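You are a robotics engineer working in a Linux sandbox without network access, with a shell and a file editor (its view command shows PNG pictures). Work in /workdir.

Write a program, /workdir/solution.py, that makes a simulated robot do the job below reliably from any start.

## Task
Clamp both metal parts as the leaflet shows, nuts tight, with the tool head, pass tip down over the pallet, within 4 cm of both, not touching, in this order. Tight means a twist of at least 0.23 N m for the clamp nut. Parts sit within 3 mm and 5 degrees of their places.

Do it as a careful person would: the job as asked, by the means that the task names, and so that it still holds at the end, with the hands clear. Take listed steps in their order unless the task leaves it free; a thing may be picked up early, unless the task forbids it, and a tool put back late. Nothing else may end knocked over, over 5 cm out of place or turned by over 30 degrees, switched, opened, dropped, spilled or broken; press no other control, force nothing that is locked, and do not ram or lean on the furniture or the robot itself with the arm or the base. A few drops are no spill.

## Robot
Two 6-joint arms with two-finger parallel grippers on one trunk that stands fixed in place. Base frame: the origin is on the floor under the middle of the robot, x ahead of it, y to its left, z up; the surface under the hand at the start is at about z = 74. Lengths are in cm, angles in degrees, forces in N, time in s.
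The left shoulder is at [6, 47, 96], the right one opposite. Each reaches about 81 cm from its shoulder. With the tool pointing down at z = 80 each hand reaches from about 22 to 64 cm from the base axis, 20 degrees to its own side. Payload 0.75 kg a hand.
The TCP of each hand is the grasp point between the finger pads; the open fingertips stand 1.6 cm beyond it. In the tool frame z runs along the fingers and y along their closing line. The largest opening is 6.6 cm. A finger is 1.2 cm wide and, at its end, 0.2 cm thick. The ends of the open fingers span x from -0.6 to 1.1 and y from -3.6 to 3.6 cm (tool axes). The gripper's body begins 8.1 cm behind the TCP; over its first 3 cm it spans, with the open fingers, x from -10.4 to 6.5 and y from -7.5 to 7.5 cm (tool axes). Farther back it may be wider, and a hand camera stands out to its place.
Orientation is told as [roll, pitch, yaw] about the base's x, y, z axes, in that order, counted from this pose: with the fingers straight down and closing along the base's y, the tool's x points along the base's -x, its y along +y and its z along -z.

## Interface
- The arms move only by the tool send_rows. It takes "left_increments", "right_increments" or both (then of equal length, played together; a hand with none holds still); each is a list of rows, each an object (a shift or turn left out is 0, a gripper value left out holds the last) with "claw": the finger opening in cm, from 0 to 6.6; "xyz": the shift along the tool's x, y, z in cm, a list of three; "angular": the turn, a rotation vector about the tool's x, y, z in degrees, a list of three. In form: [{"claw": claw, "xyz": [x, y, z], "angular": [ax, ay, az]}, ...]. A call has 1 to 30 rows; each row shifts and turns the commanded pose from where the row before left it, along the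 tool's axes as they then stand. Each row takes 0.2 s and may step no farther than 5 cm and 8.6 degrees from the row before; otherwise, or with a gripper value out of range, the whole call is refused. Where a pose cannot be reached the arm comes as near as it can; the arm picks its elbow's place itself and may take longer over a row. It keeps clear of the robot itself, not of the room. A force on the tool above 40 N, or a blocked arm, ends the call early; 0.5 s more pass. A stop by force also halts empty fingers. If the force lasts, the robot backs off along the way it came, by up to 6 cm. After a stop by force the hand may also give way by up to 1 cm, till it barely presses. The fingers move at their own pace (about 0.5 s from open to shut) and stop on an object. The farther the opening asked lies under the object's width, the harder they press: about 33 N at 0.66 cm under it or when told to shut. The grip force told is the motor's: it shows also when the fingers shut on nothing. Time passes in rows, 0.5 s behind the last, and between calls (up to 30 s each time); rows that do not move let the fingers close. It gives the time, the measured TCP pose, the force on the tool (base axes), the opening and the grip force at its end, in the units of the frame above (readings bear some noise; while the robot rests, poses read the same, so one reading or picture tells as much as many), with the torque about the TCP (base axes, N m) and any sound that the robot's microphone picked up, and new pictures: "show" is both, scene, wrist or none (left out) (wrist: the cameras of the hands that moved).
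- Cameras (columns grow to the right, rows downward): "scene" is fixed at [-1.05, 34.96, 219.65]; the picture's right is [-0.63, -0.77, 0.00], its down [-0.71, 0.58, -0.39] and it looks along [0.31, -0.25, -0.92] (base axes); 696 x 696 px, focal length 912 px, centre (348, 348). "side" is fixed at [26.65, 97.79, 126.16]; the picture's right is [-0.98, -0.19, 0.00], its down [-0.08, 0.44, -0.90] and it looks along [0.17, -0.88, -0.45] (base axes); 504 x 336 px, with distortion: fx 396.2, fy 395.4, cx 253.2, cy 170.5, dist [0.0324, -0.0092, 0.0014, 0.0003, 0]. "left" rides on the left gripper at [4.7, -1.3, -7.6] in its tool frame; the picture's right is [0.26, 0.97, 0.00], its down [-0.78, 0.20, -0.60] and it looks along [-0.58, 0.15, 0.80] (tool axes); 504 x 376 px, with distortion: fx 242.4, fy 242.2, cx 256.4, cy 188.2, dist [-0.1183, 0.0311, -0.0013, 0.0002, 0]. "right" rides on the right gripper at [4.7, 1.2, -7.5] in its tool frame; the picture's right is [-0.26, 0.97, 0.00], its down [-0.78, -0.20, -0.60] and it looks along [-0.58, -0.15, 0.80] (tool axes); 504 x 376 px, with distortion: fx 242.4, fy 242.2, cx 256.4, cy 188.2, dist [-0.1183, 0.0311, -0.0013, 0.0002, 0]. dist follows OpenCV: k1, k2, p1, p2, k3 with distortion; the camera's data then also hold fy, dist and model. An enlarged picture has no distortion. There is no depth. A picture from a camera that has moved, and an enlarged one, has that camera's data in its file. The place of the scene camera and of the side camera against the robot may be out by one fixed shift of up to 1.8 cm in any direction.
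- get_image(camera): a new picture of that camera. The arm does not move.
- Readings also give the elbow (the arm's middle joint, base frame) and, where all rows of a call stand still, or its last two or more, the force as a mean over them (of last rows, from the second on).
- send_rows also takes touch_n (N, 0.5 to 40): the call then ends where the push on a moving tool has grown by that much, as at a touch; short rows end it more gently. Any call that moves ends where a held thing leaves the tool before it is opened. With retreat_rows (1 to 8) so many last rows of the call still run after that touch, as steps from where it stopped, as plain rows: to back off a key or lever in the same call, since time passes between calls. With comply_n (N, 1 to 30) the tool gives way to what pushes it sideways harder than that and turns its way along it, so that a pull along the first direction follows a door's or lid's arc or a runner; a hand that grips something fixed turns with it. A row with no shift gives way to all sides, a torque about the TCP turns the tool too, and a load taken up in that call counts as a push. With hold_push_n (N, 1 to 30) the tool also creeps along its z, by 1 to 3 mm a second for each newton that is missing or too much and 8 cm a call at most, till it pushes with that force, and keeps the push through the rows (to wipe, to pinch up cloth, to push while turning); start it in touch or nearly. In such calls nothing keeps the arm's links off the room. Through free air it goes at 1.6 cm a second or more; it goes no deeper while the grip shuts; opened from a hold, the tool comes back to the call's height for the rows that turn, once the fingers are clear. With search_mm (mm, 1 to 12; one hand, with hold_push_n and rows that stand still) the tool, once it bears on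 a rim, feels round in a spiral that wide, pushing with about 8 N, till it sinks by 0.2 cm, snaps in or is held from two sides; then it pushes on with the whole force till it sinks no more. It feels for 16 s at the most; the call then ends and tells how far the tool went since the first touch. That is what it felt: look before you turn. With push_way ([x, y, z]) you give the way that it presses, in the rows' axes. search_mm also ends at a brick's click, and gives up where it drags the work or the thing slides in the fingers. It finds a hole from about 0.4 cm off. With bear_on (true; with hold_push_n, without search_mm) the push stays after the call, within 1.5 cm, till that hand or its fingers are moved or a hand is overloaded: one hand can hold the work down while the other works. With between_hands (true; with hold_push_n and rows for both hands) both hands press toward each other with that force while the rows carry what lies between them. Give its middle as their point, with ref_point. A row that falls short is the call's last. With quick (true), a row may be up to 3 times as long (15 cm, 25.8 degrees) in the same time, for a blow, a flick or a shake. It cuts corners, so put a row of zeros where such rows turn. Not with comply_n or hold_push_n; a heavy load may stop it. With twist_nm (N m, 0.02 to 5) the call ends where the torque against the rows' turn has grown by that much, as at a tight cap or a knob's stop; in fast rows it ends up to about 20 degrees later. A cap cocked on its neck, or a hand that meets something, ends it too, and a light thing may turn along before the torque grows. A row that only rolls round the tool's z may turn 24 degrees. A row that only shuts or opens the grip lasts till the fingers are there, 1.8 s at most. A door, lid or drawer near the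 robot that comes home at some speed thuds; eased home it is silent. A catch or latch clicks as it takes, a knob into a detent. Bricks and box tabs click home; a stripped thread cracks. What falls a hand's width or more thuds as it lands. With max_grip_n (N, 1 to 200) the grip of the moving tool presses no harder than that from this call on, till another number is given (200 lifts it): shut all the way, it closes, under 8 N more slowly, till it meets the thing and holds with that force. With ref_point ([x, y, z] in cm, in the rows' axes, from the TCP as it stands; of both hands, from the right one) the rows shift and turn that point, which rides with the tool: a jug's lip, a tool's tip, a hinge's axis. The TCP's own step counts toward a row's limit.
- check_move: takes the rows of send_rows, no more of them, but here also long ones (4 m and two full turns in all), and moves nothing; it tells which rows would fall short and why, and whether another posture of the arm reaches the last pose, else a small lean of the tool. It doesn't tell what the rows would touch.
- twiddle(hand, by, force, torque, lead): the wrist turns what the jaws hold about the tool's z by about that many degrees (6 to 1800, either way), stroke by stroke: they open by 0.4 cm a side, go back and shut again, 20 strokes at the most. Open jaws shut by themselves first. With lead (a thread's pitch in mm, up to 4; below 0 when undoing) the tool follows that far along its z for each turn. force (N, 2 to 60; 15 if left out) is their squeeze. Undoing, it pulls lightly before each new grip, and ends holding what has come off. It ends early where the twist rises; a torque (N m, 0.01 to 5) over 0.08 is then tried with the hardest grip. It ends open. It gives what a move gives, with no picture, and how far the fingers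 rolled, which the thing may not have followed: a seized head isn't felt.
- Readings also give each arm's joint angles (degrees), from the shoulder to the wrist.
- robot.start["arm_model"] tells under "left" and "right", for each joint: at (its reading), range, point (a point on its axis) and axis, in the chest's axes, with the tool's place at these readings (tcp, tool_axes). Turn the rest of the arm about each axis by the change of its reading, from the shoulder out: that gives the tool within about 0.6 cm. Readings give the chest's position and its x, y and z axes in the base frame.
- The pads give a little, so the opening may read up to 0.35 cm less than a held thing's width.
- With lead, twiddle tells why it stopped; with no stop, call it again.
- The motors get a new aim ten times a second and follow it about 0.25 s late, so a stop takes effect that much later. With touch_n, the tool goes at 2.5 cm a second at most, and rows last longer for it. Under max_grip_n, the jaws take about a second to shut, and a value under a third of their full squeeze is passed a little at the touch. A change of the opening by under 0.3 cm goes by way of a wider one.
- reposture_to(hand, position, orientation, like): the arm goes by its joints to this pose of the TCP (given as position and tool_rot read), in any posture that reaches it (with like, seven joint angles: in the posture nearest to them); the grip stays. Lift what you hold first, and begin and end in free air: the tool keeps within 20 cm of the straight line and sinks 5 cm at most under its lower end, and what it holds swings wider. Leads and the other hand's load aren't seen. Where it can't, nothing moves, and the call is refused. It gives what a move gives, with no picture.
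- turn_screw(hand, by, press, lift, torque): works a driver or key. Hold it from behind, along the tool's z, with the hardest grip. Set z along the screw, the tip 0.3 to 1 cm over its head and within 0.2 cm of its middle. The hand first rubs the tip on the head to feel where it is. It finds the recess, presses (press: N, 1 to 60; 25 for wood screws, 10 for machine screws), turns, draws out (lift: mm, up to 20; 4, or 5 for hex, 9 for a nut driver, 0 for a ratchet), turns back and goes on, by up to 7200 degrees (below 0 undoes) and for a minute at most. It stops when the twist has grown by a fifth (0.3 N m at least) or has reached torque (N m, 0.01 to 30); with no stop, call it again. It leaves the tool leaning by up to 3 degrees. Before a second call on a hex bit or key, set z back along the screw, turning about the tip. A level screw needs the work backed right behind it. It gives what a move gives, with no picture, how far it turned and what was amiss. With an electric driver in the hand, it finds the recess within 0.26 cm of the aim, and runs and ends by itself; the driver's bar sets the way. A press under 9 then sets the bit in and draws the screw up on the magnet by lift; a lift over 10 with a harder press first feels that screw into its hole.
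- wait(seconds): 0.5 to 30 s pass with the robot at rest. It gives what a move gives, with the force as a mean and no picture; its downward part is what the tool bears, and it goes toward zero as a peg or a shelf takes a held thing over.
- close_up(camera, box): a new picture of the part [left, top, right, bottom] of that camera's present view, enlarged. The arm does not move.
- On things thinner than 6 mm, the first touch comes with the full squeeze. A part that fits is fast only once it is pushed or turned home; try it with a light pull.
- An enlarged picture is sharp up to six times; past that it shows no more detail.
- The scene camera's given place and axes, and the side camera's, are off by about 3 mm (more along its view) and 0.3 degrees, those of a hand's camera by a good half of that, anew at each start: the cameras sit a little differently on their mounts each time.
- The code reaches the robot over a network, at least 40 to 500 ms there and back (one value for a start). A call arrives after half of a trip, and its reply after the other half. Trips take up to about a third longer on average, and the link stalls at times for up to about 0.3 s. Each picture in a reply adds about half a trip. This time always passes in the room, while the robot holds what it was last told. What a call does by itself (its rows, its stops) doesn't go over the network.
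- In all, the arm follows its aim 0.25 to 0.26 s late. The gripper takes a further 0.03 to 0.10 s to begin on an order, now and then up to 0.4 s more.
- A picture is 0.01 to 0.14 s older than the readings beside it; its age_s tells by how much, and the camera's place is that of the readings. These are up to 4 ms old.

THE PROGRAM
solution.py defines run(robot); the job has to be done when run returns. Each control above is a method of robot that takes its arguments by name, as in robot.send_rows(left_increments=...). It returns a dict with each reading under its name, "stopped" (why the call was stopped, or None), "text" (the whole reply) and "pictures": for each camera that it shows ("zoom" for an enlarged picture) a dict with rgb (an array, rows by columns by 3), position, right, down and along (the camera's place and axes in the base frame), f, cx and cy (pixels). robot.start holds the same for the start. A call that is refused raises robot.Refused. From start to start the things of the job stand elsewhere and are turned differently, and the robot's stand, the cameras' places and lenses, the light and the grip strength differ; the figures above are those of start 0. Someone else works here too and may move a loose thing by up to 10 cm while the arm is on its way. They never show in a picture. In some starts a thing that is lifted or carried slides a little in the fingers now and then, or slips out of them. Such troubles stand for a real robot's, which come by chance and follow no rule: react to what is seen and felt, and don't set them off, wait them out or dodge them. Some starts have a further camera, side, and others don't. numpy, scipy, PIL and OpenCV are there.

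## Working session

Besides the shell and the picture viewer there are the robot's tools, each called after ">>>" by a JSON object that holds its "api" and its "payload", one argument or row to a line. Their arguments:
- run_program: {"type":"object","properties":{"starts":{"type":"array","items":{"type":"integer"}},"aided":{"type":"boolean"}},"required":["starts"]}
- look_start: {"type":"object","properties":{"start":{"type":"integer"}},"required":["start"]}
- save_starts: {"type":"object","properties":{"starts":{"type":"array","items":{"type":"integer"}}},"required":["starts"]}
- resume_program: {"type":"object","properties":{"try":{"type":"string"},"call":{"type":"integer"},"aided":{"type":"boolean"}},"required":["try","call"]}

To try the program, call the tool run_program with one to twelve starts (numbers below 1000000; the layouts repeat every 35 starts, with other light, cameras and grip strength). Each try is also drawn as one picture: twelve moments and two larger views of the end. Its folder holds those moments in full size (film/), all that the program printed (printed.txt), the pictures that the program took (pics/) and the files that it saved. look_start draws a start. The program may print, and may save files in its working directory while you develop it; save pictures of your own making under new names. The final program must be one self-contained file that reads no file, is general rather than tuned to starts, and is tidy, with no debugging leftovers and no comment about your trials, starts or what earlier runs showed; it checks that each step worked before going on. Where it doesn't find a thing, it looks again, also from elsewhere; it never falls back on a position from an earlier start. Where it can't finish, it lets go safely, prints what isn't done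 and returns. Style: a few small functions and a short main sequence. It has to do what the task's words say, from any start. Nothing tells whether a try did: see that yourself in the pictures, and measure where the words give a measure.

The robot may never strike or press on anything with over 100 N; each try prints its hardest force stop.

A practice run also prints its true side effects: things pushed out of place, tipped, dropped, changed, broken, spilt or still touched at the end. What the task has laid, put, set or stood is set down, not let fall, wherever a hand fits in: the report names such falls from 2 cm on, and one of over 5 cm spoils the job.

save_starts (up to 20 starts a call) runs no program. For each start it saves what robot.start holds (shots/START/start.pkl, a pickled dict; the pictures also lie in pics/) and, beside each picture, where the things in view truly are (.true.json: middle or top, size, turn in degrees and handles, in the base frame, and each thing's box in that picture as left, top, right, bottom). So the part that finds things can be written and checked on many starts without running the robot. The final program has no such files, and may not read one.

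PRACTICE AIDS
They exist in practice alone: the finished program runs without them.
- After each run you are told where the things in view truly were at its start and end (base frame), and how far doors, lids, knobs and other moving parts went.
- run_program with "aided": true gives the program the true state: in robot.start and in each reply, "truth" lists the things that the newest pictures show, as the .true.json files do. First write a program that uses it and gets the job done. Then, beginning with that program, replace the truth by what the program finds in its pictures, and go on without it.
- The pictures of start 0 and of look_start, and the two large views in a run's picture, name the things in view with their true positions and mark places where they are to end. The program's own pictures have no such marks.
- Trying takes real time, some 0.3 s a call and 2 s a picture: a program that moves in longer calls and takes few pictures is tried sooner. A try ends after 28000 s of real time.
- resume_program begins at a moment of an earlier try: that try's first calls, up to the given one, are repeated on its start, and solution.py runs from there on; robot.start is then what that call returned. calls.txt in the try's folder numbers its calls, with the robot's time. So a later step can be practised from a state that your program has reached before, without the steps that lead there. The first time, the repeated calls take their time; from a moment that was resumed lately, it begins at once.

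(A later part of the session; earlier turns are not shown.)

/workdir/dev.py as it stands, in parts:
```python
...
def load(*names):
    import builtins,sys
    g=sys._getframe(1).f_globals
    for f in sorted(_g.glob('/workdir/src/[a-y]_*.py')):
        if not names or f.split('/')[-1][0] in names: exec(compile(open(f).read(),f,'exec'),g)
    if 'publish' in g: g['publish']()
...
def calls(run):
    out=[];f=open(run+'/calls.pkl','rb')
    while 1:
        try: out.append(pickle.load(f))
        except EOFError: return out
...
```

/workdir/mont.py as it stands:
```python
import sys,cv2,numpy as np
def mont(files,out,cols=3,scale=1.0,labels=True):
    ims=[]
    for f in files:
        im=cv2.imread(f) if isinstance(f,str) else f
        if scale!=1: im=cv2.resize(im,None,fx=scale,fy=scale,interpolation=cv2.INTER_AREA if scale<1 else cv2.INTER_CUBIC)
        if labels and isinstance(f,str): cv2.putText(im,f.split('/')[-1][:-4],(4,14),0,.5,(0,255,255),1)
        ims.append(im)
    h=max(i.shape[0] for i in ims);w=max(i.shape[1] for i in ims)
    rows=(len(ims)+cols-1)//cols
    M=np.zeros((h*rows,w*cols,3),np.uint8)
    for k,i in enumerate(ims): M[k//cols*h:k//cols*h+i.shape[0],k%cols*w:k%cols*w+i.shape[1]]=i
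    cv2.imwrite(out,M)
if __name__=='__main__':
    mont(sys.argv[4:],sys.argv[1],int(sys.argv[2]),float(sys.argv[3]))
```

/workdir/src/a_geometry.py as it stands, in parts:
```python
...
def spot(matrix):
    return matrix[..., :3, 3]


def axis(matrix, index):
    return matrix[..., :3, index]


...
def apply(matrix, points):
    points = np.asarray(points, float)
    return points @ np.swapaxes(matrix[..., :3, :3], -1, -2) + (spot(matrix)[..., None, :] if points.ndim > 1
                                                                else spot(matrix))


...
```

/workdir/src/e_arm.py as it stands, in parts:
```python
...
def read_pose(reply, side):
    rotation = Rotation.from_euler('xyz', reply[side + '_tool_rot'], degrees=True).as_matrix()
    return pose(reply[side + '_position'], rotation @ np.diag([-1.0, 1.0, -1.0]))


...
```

View /workdir/view/a.png

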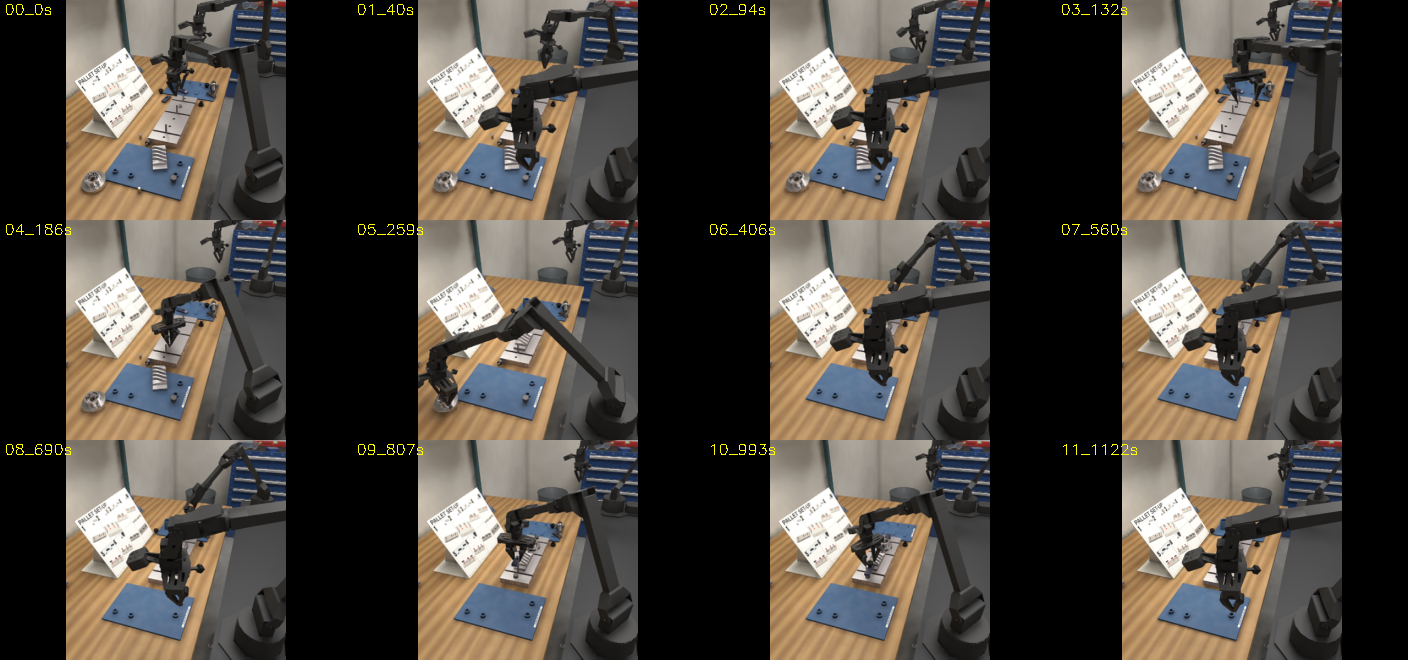

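```bash
cd /workdir; grep -h TROUBLE runs/012_start*/log.txt | sed 's/.*TROUBLE//' | sort | uniq -c; python3 - <<'E'
import re,glob,numpy as np
for run in sorted(glob.glob('runs/012_start*')):
    L=open(run+'/log.txt').read().split('\n');bad=False
    for i,l in enumerate(L):
        if 'PLAN' in l: bad=False
        if 'pressed' in l: bad=True
        if '] held' in l and not bad:
            v=[np.array(x.split(),float) for x in re.findall(r'\[([^\]s]*)\]',l)]
            if np.linalg.norm(v[0])>.3 or np.linalg.norm(v[1])>5: print(run[-7:],L[i-1].split()[2],l[:110])
E
```

```text
      2  the clamp nut lies badly in the hand
      3  the dowel pin does not go in
      7  the fingers missed the dowel pin
      1  the fingers missed the heel post
      4  the heel post does not go in
      1  the heel post slipped out
      1  the hub blank does not go in
      1  the hub blank is not where it was
      1  the long strap does not go in
      1  the long strap is not where it was
      1  the short strap is not where it was
      2  the tread insert does not go in
_start0 gripped [282 318s] held dowel pin 0.68 0.51 72 [-0.13  0.04  0.43] [-0.74 19.06 -0.45] #142
_start0 gripped [715 788s] held long strap 0.70 0.43 122 [-0.42 -0.02 -0.41] [-0.31  0.89  0.06] #325
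_start1 gripped [282 338s] held heel post 0.74 0.74 112 [ 0.21 -0.00 -0.26] [1.83 8.99 0.32] #143
_start1 lined [502 599s] held clamp nut 0.71 0.67 67 [ 0.07 -0.01 -0.04] [ 0.38 10.69  0.21] #237
start17 gripped [334 416s] held long strap 0.60 0.60 166 [-0.05  0.05 -0.27] [-1.50  6.49  0.05] #162
start17 pallet [371 465s] held short strap 0.55 0.55 142 [ 0.07 -0.02  0.07] [ 0.11 -7.48 -0.09] #178
start17 pallet [405 506s] held long strap 0.58 0.53 142 [ 0.04 -0.01 -0.58] [0.09 1.91 0.17] #192
start17 gripped [445 560s] held clamp nut 0.46 0.34 88 [-0.22  0.00 -0.23] [-0.17 -1.19 -0.01] #209
_start3 gripped [297 378s] held dowel pin 0.58 0.39 56 [-0.27 -0.01 -0.23] [0.94 5.87 1.35] #154
_start3 held [299 382s] held dowel pin 0.71 0.51 84 [0.09 0.08 0.35] [-1.95 27.16 -1.38] #155
_start3 held [301 388s] held dowel pin 0.65 0.65 78 [-0.19  0.06  0.33] [-0.72 -1.09 -0.29] #156
_start3 gripped [317 421s] held dowel pin 0.68 0.37 78 [-0.21 -0.06  0.64] [ 1.07 19.98  0.63] #161
_start3 pallet [322 431s] held dowel pin 0.73 0.73 73 [-0.27 -0.07  0.53] [ 1.21 -1.43  0.50] #163
_start3 gripped [486 661s] held long strap 0.62 0.62 124 [-0.01  0.01 -0.32] [-0.25  4.12  0.30] #228
_start3 pallet [680 891s] held clamp nut 0.53 0.50 106 [-0.21 -0.05  0.30] [-0.09  0.16  0.10] #311
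_start3 lined [683 893s] held clamp nut 0.51 0.51 108 [ 0.16  0.01 -0.27] [-0.95  1.45  0.28] #313
_start5 gripped [623 768s] held long strap 0.65 0.65 147 [ 0.01  0.00 -0.31] [ 0.18  3.59 -0.19] #289
_start5 gripped [689 866s] held short strap 0.59 0.59 115 [ 0.16 -0.01 -0.24] [-0.29 -9.17  0.88] #319
_start5 pallet [693 871s] held short strap 0.65 0.65 141 [-0.14 -0.00 -0.11] [-0.18  9.19  0.28] #321
_start9 gripped [247 316s] held dowel pin 0.68 0.68 85 [ 0.20  0.00 -0.28] [-0.02 -0.78  1.04] #134
_start9 gripped [349 438s] held dowel pin 0.70 0.70 78 [ 0.06 -0.00 -0.34] [ 0.01 -0.87 -0.42] #170
```

```bash
cd /workdir; cat src/j_survey.py
```

```text
# ---------------------------------------------------------------- finding the boards, the leaflet and the things

WOOD, BLUE = np.array([0.55, 0.04]), np.array([-0.38, -0.015])
SURE, LIKELY = 0.58, 0.25


def colours(view):
    """Masks of the table's wood, of the boards' blue and of the cutter's gold."""
    tones = cv2.GaussianBlur(view.tones, (0, 0), 0.8)
    light, hue = tones[..., 0], tones[..., 1:]
    casts = [(hue - plain)[np.abs(hue[..., 0] - plain[0]) < 0.16] for plain in (WOOD, BLUE)]
    warm, green = np.moveaxis(hue - np.median(np.vstack([*casts, np.zeros((2000, 2))]), 0), -1, 0)
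    wood = (np.abs(warm - 0.58) < 0.3) & (np.abs(green - 0.2 * warm + 0.07) < 0.06)
    blue = (warm < -0.2) & (np.abs(green + 0.01) < 0.04)
    light = light - np.median(np.r_[light[wood | blue], 4.8])
    return wood & (light > -0.95), blue & (light > -0.95), (warm > 0.93) & (green > 0.15) & (light > -0.6)


def chart_ground(views):
    """For each point of GRID: how many views show it as wood, as blue, and at all."""
    counts = np.zeros((3, *GRID.shape[:2]))
    for view in views:
        masks = np.dstack([*colours(view)[:2], np.ones(view.rgb.shape[:2])]).astype(np.float32)
        kinds, seen = view.chart(masks, GRID)
        counts += np.moveaxis(kinds, -1, 0) * (seen & (angle(GRID - view.eye, -UP) < 55))
    return counts


def learn_ground(bench, views):
    """Note where the ground is bare, and how far the table reaches."""
    wood, blue, _ = chart_ground(views)
    bench.bare |= wood + blue > 0.5
    cells = cv2.findNonZero(cv2.erode((wood > 0.5).astype(np.uint8), np.ones((3, 3))) | bench.table)
    if cells is not None:
        cv2.fillConvexPoly(bench.table, cv2.convexHull(cells), 1)


def fit_in_turn(shape, place, views):
    """Fit a fixture on the table to each of the views that show most of it, and take the mean."""
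    views = sorted(views, key=lambda view: -len(view.edges(shape, place)[0]))[:4]
    fits = [fit(shape, place, [view], [0.8, 0.8, 0.3, 0.5, 0.5, 2]) for view in views]
    weights = [found.support * found.count + 0.01 for found in fits]
    x, y, _, yaw = np.average([[*spot(found.place), turn_of(found.place @ inverse(place))[2]] for found in fits], 0, weights)
    support = sum(weights) / max(sum(found.count for found in fits), 1)
    return Fit(shift(x, y, TABLE) @ turn(z=heading(axis(place, 0)) + yaw), support, 0)


def find_boards(views):
    wood, blue, seen = chart_ground(views)
    signs = (blue - wood) / np.maximum(seen, 1) * (GRID[..., 0] < 72)
    fits = []
    for _ in BOARDS:
        slab = find_slabs(signs, GRID, (20, 30), range(0, 180, 3))[0][1]
        signs[(np.abs(apply(inverse(slab), GRID)[..., :2]) < (10, 15)).all(-1)] = -1
        slab = fit_in_turn(BOARDS[0], shift(z=-BOARD / 2) @ slab, views).place
        fits.append([max((fit_in_turn(shape, slab @ turn(z=yaw), views) for yaw in (0, 180)),
                         key=lambda found: found.support) for shape in BOARDS])
    pair = max([fits[0][0], fits[1][1]], [fits[1][0], fits[0][1]], key=lambda pair: pair[0].support + pair[1].support)
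    note('boards', *(np.r_[spot(f.place)[:2], heading(axis(f.place, 0)), f.support] for f in pair), np.array([[f.support for f in r] for r in fits]).ravel())
    return [(part, found.place) for shape, found in zip(BOARDS, pair) if found.support > 0.25 for part in (PLATE, shape)]


def find_leaflet(views):
    wood, blue, seen = chart_ground(views)
    signs = np.where(wood + blue > 0.5, -1, np.minimum(seen, 1)) * (GRID[..., 0] > 50) * (np.abs(GRID[..., 1]) < 45)
    score, slab = find_slabs(signs * (1 - (GRID[..., 0] - 50) / 80), GRID, (19.3, 42), range(-15, 16, 2))[0]
    found = fit_in_turn(LEAFLET, slab @ shift(-9.65, 0, -BOARD / 2), views)
    note('leaflet', score, spot(slab), spot(found.place), heading(axis(found.place, 0)), found.support)
    return [(LEAFLET, found.place)] if score > 0.1 else []


def unexplained(bench, view):
    """1 where something lies on the ground, -1 on the ground, and 0 off the table or behind what is known."""
    wood, blue, _ = colours(view)
    pixels = np.stack(np.meshgrid(*map(np.arange, view.size)), -1)
    on_table = on_grid(bench.table, view.on_level(pixels, TABLE))
    return np.where(wood | blue, -1, on_table.astype(np.float32)) * view.open_pixels(2)


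def silhouette(view, shape, place):
    """Weights for a picture of signs: plus on the shape's top, minus round it. Its sides mirror the ground."""
    mask = view.outline(shape, place)
    whole, top = np.minimum(mask, 1), mask == 2
    size = 2 * round(0.35 * view.f / length(spot(place) - view.eye)) + 1
    rim = cv2.dilate(whole, cv2.getStructuringElement(cv2.MORPH_ELLIPSE, (size, size))) - whole
    return (0.5 * top / max(top.sum(), 1) - 0.5 * rim / max(rim.sum(), 1)).astype(np.float32)


def guesses(bench, view, signs, point):
    """For each way that a part can rest: where its silhouette lies best in the picture. Best first."""
    small = view.scaled(9 * length(point - view.eye) / view.f)
    signs = cv2.resize(signs, tuple(small.size), interpolation=cv2.INTER_AREA)
    found = []
    for kind in PARTS:
        for place in pose(point) @ kind.lies:
            middle = apply(place, kind.middle)
            weights = silhouette(small.centred(middle, 24 * kind.radius + 14), kind.shape, place)
            _, score, _, pixel = cv2.minMaxLoc(cv2.filter2D(signs, -1, weights, borderType=cv2.BORDER_CONSTANT))
            level = bench.floor.level(small.on_level(pixel, middle[2]))
            found.append((score, kind, pose(small.on_level(pixel, middle[2] + level - point[2]) - middle) @ place))
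    return sorted(found, key=lambda guess: -guess[0])


def likeness(view, signs, kind, found):
    """How sure it is that this fit shows such a thing, from its edges, its silhouette and how much of it shows."""
    weights = silhouette(view, kind.shape, found.place)
    cover = np.sum(weights * signs) / max(np.sum(np.abs(weights * signs)), 0.6)
    return found.support * cover * min(1, view.sees(apply(found.place, kind.points)).mean() / 0.9) ** 2


def identify(bench, view, point):
    """The part that best explains what lies near this point of the ground, or None."""
    signs, things = unexplained(bench, view), []
    for score, kind, place in guesses(bench, view, signs, point):
        alike = sum(thing.kind is kind and abs(thing.place[2, 2] - place[2, 2]) < 0.5 for thing in things)
        if score > 0.25 and alike < (4 if kind.radius > 2.5 else 2) and len(things) < 16:
            found = fit(kind.shape, place, [view], kind.spread(place, 0.4), apply(place, kind.middle), WIDE_REACHES)
            things.append(Thing(kind, found.place, likeness=likeness(view, signs, kind, found)))
    best = max(things, key=lambda thing: thing.likeness, default=None)
    if best is None or best.likeness < LIKELY:
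        return None
    ray = best.middle - view.eye
    best.place = pose(ray / ray[2] * bench.floor.settling(apply(best.place, best.kind.points))) @ best.place
    return best


def find_tool(bench, view):
    """The tool head, known by its golden cutter, or None."""
    count, _, sizes, middles = cv2.connectedComponentsWithStats(colours(view)[2].astype(np.uint8))
    cutter = middles[1 + sizes[1:, 4].argmax()] if count > 1 else view.centre
    point = view.on_level(cutter, TABLE + 2)
    scale = view.f / length(point - view.eye)
    if count < 2 or sizes[1:, 4].max() < 0.2 * scale ** 2 or not on_grid(bench.table, point):
        return None
    starts = []
    for yaw, tilt in itertools.product(range(0, 360, 6), (90, 78)):
        turned = turn(z=yaw) @ turn(y=tilt)
        height = bench.floor.level(point + apply(turned, (0, 0, 7.5))) + 2.3 - apply(turned, (0, 0, 7))[2]
        place = pose(view.on_level(cutter, height)) @ turned @ shift(z=-1.5)
        starts += [(score, moved_in_view(view, place, pixels))
                   for score, pixels in best_shifts(TOOL.shape, place, view, round(0.9 * scale))]
    fits = [fit(TOOL.shape, place, [view], TOOL.spread(place, 0.5), apply(place, TOOL.middle), REACHES)
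            for _, place in sorted(starts, key=lambda start: -start[0])[:5]]
    things = [Thing(TOOL, found.place, likeness=1.5 * found.support * view.sees(apply(found.place, TOOL.points)).mean())
              for found in fits]
    return max(things, key=lambda thing: thing.likeness, default=None)


def blobs(bench, view):
    """Points of the ground with something on them, each with the radius that this takes up."""
    shapes = cv2.morphologyEx((unexplained(bench, view) > 0).astype(np.uint8), cv2.MORPH_OPEN, np.ones((5, 5)))
    found = []
    for contour in cv2.findContours(shapes, cv2.RETR_EXTERNAL, cv2.CHAIN_APPROX_SIMPLE)[0]:
        corners = view.on_level(contour[:, 0], TABLE + 1.5)[:, :2].astype(np.float32)
        (x, y), radius = cv2.minEnclosingCircle(corners)
        point = np.array([x, y, bench.floor.level(np.array([x, y]))])
        if cv2.contourArea(corners) > 0.3 and radius < 14 and angle(point - view.eye, -UP) < 40:
            found.append((point, radius))
    return found


def overlap(one, other):
    """Whether two things lie in each other."""
    return any(a.kind.shape.gap(apply(inverse(a.place) @ b.place, b.kind.core)).min() < 0
               for a, b in ((one, other), (other, one)))


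def admit(bench, thing):
    """Put a thing on the list, unless one that was made out better lies there."""
    rivals = [other for other in bench.things
              if other.place is not None and (overlap(thing, other) or thing.kind is other.kind is TOOL)]
    if all(other.likeness < thing.likeness and not other.fitted for other in rivals):
        bench.things = [other for other in bench.things if other not in rivals] + [thing]


def forget_gone(bench, view):
    """Strike off the things in whose place the view shows bare ground."""
    signs = unexplained(bench, view)
    for thing in bench.loose():
        if view.sees(apply(thing.place, thing.kind.points)).all():
            mask = cv2.dilate(view.outline(thing.kind.shape, thing.place), np.ones((9, 9))) > 0
            if mask.any() and signs[mask].mean() < -0.96:
                note('gone', thing.kind.name, thing.middle)
                bench.things.remove(thing)


def look_closely(bench, arm, centre, radius):
    """Make out the things round a point of the ground."""
    doubtful = [thing for thing in bench.loose() if thing.kind is not TOOL or thing.likeness < SURE]
    view = arm.look(frame(centre + UP, max(radius, 2.5) + 1.5), bench.blockers(0.1, *doubtful))
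    for _ in range(3):
        thing = identify(bench, view, centre)
        note('blob', centre, radius, *((thing.kind.name, thing.middle, thing.likeness) if thing else ()), view=view, items=[(thing.kind.shape, thing.place)] if thing else [])
        if thing is None:
            return
        admit(bench, thing)
        view.blockers.append((thing.kind.shape, thing.place, 0.1))
        if not any(length((other - centre)[:2]) < radius for other, _ in blobs(bench, view)):
            return


def scan(bench, arm, point, reach=32, twist=None):
    """Look over the ground round a point, and closely at each thing there that is not known for sure."""
    goal = viewpoint(arm, point, reach, bench.relief(), twist)
    if goal is None:
        return
    take_turn(bench, arm)
    travel(arm, goal, bench.relief(), claw=OPEN)
    past_fingers = apply(arm.tool @ arm.mount, [(-20, -24, 30), (20, -24, 30), (0, 4, 30)])
    view = arm.look(past_fingers, bench.blockers(0.1, *bench.loose()))
    learn_ground(bench, [view])
    forget_gone(bench, view)
    tool = find_tool(bench, view)
    note('survey', point, tool.likeness if tool else '', view=view, items=[(TOOL.shape, tool.place)] if tool else [])
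    if tool is not None:
        admit(bench, tool)
        view.blockers += [(TOOL.shape, tool.place, 0.1)] if tool.likeness > SURE else []
    for centre, radius in blobs(bench, view):
        if not any(thing.likeness > SURE and length((thing.middle - centre)[:2]) + radius < thing.kind.radius + 1
                   for thing in bench.loose()):
            look_closely(bench, arm, centre, radius)


def scan_about(bench, point, twist=None):
    """Scan a point with the hand on its side, or with the one that is over the middle already."""
    arm = max(bench.arms, key=lambda arm: point[1] * arm.sign + 8 * (arm.tool[1, 3] * arm.sign < 42))
    scan(bench, arm, np.array([*point[:2], TABLE]), 28, twist)


def learn_bench(bench):
    """Find the pallet, learn the hands on it, and find the boards and the leaflet."""
    first, views = locate_pallet(bench), []
    for arm in sorted(bench.arms, key=lambda arm: arm is not first):
        learn_hand(bench, arm)
        if arm is first:
            bench.pallet[:] = arm.misreading.drop_base_offset() @ bench.pallet
        for x, y in ((52, 4), (53, 22), (51, 42), (36, 44), (36, 26)):
            goal = viewpoint(arm, (x, y * arm.sign, TABLE), 38, bench.relief())
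            if goal is not None:
                travel(arm, goal, bench.relief())
                views.append(arm.look(None, bench.blockers(0.1)))
                note('overview', x, y, view=views[-1])
    learn_ground(bench, views)
    bench.fixtures += find_boards(views) + find_leaflet(views)
    bench.floor = Relief(bench.fixtures)


def survey(bench, offset=0.0, twist=None):
    """Look over all the ground in reach for loose things."""
    for arm in sorted(bench.arms, key=lambda arm: arm.tool[1, 3] * arm.sign):
        for row, y in enumerate((6, 22, 38, 54)):
            for x in (31, 44, 57, 68)[::(-1) ** row]:
                point = np.array([x + offset / 2, (y + offset) * arm.sign, TABLE])
                if x < 60 or bench.floor.over(point, bench.floor.height) > -3:
                    scan(bench, arm, point, twist=twist and twist * arm.sign)
    for thing in sorted(bench.loose(), key=lambda thing: thing.middle[1] * -arm.sign):
        if thing.likeness < 0.42 and thing in bench.things:
            scan_about(bench, thing.middle)
```

```bash
cd /workdir; cat > /tmp/x.py <<'E'
from dev import *; load()
import glob
np.set_printoptions(precision=1,suppress=True,linewidth=150)
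for s,cs in ((15,(582,584,585)),(3,(255,)),(1,(355,357,359)),(9,(177,187,214,224))):
  C=calls(f'runs/012_start{s}')
  for c in cs:
    n,kw,r=C[c]
    if n!='send_rows':continue
    sd='left' if 'left_increments' in kw else 'right';t=read_pose(r,sd)
    print(s,c,sd,len(kw[sd+'_increments']),spot(t),'wrist',apply(t,(0,0,-20)),'x',axis(t,0),r[sd+'_joint angles'])
print([j['range'] for j in C[0][2]['arm_model']['left']['joints']] if 'joints' in C[0][2]['arm_model']['left'] else C[0][2]['arm_model']['left'])
# closest wrist positions that were fine
W=[]
for run in glob.glob('runs/012_start*'):
    for n,kw,r in calls(run):
        if n=='send_rows' and 'out of reach' not in r['text']:
            sd='left' if 'left_increments' in kw else 'right';W.append(apply(read_pose(r,sd),(0,0,-20)))
W=np.array(W)
for a in range(0,60,10):
    m=(abs(W[:,1])>=a)&(abs(W[:,1])<a+10);print(a,W[m][W[m][:,0].argmin()])
E
python3 - < /tmp/x.py; grep -A4 "^\[58[0-4] " runs/012_start15/log.txt | cut -c1-140 | head -12; grep -B8 -A12 "slipped out" runs/012_start*/log.txt | cut -c10-150
```

```text
15 582 right 30 [ 55.8 -23.6  81.9] wrist [ 57.2 -19.  101.3] x [ 1.   0.1 -0.1] [28.6, 59.2, 0.0, 40.3, -9.8, 90.5, -158.3]
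15 584 right 7 [ 54.2 -24.9  77.2] wrist [ 59.2 -19.3  95.8] x [ 1.   0.1 -0.3] [27.5, 70.6, 0.0, 28.2, -7.8, 101.7, -160.4]
3 255 left 6 [58.7 15.9 76.6] wrist [60.1 21.5 95.7] x [ 1.   0.1 -0.1] [25.3, 69.7, 0.0, 30.2, 16.9, 77.1, -153.3]
1 355 right 20 [25.7 10.1 79.1] wrist [19.1  5.1 97.3] x [0.6 0.6 0.4] [75.9, 50.1, 0.0, 66.4, -21.3, 46.0, -135.8]
1 357 right 6 [25.7 10.  79. ] wrist [19.1  5.1 97.2] x [0.6 0.6 0.4] [75.9, 50.2, 0.0, 66.5, -21.3, 45.9, -135.8]
1 359 right 15 [25.7 10.  79. ] wrist [19.1  5.1 97.2] x [0.6 0.6 0.4] [75.9, 50.2, 0.0, 66.5, -21.3, 45.9, -135.8]
9 177 left 15 [24.9 26.  84. ] wrist [11.  25.6 98.3] x [0.7 0.  0.7] [76.9, 5.6, 0.0, 148.6, -75.1, 45.1, -36.0]
9 187 left 12 [26.3 26.4 82.4] wrist [12.7 25.  97.1] x [-0.7  0.  -0.7] [73.0, 9.8, 0.0, 146.7, -75.7, 43.7, 140.4]
9 214 left 12 [27.9 -0.9 82.3] wrist [15.5  5.9 96.5] x [-0.6  0.3 -0.7] [76.9, 32.9, 0.0, 102.9, -73.1, 33.2, 110.4]
9 224 left 16 [28.  -2.  84.5] wrist [15.   4.1 98.4] x [ 0.7 -0.1  0.7] [78.1, 32.6, 0.0, 98.3, -66.9, 38.3, -63.1]
{'at': [62.08, 28.17, 0.0, 50.8, 0.06, 101.87, 61.98], 'range': [[-175.0, 175.0], [-104.0, 70.0], [0.0, 0.0], [2.0, 178.0], [-175.0, 175.0], [-105.0, 126.0], [-175.0, 175.0]], 'point': [[6.0, 47.0, -4.81], [6.0, 47.0, 0.0], [6.0, 47.0, 0.0], [15.09, 29.85, 23.63], [24.28, 12.5, 27.46], [28.88, 3.83, 29.37], [28.8, 3.96, 18.9]], 'axis': [[0.0, 0.0, -1.0], [0.8836, 0.4683, 0.0], [0.0, 0.0, 0.0], [0.8836, 0.4683, 0.0], [-0.4596, 0.8673, -0.1913], [0.8837, 0.4681, -0.001], [0.0078, -0.0124, 0.9999]], 'slides': [False, False, False, False, False, False, False], 'tcp': [28.73, 4.08, 9.4], 'tool_axes': [[-1.0, 0.0011, 0.007], [0.0012, 0.9999, 0.0124], [-0.007, 0.0124, -0.9999]]}
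0 [14.5  5.2 96.6]
10 [23.8 10.1 98.9]
20 [10.9 25.7 98.3]
30 [33.6 37.7 99.5]
40 [ 32.5 -46.4 102.6]
50 [ 25.4  52.7 119.6]
[580 754s] thing long strap 0.71 185 [ 0.10  0.03 -0.04] [-1.99 -0.51  0.05] #261
[580 754s] SAVED
[580 754s] PLAN short strap [ 56.44 -25.30  75.45] 0.61 5.06 right 11.59 None
[583 766s] thing short strap 0.68 147 [ 0.54  0.14 -0.07] [-0.23  6.02  0.31] #262
[585 769s] thing short strap 0.62 108 [ 0.07 -0.04  0.14] [ 1.15 -2.84 -0.23] #263
[586 771s] at grasp [-0.06  0.02 -0.12] [-1.66  0.44  0.08]
[587 773s] gripped 2.38 2.40 26.90
[589 774s] held short strap 0.46 0.44 132 [ 0.04  0.04 -0.11] [ 0.90  0.03 -1.15] #264
start15/log.txt-[464 587s] held heel post 0.74 0.74 127 [-0.00 -0.00  0.00] [ 0.01  0.01 -0.01] #217
start15/log.txt-[465 589s] down [0.20 0.17 0.23] [-7.7, -3.5, 8.8]
start15/log.txt-[469 594s] thing heel post 0.79 135 [0.12 0.17 0.25] [-0.32  0.48  0.01] #218
start15/log.txt-[469 594s] PLAN heel post [ 61.32 -16.66  75.26] 0.79 1.35 right 22.54 None
start15/log.txt-[471 595s] thing heel post 0.78 131 [ 0.06 -0.03  0.24] [ 0.06 -0.15 -0.00] #219
start15/log.txt-[473 598s] thing heel post 0.75 137 [-0.02 -0.01 -0.02] [-0.02  0.06  0.00] #220
start15/log.txt-[474 600s] at grasp [ 0.01 -0.08 -0.06] [0.06 0.45 0.09]
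start15/log.txt-[475 601s] gripped 2.07 2.20 27.20
start15/log.txt:[476 603s] TROUBLE the heel post slipped out
start15/log.txt-[478 605s] survey [ 61.48 -16.56  74.00]  #221
start15/log.txt-[480 607s] survey [61.48 -5.56 74.00]  #222
start15/log.txt-[482 609s] survey [ 61.48 -27.56  74.00]  #223
start15/log.txt-[483 609s] blob [ 52.54 -22.41  74.00] 1.60 heel post [ 52.35 -22.16  75.32] 0.43 #224
start15/log.txt-[483 609s] PLAN heel post [ 52.35 -22.16  75.32] 0.43 8.30 right 0.48 [34.76 -0.00 75.10]
start15/log.txt-[485 616s] thing heel post 0.68 162 [ 0.04  0.16 -0.10] [-0.21 -0.03  0.12] #225
start15/log.txt-[487 618s] thing heel post 0.69 159 [-0.03  0.01  0.01] [-0.08 -0.04 -0.05] #226
start15/log.txt-[488 620s] at grasp [-0.05 -0.09 -0.00] [-0.23  0.09 -0.04]
start15/log.txt-[489 622s] gripped 2.07 2.20 27.10
start15/log.txt-[491 624s] held heel post 0.70 0.70 127 [ 0.06 -0.01 -0.02] [-0.00  0.11  0.05] #227
start15/log.txt-[493 630s] held heel post 0.64 0.64 127 [ 0.01  0.00 -0.03] [ 0.00  0.01 -0.08] #228
start15/log.txt-[495 632s] held heel post 0.68 0.68 127 [-0.01 -0.00  0.02] [-0.00  0.18 -0.01] #229
```

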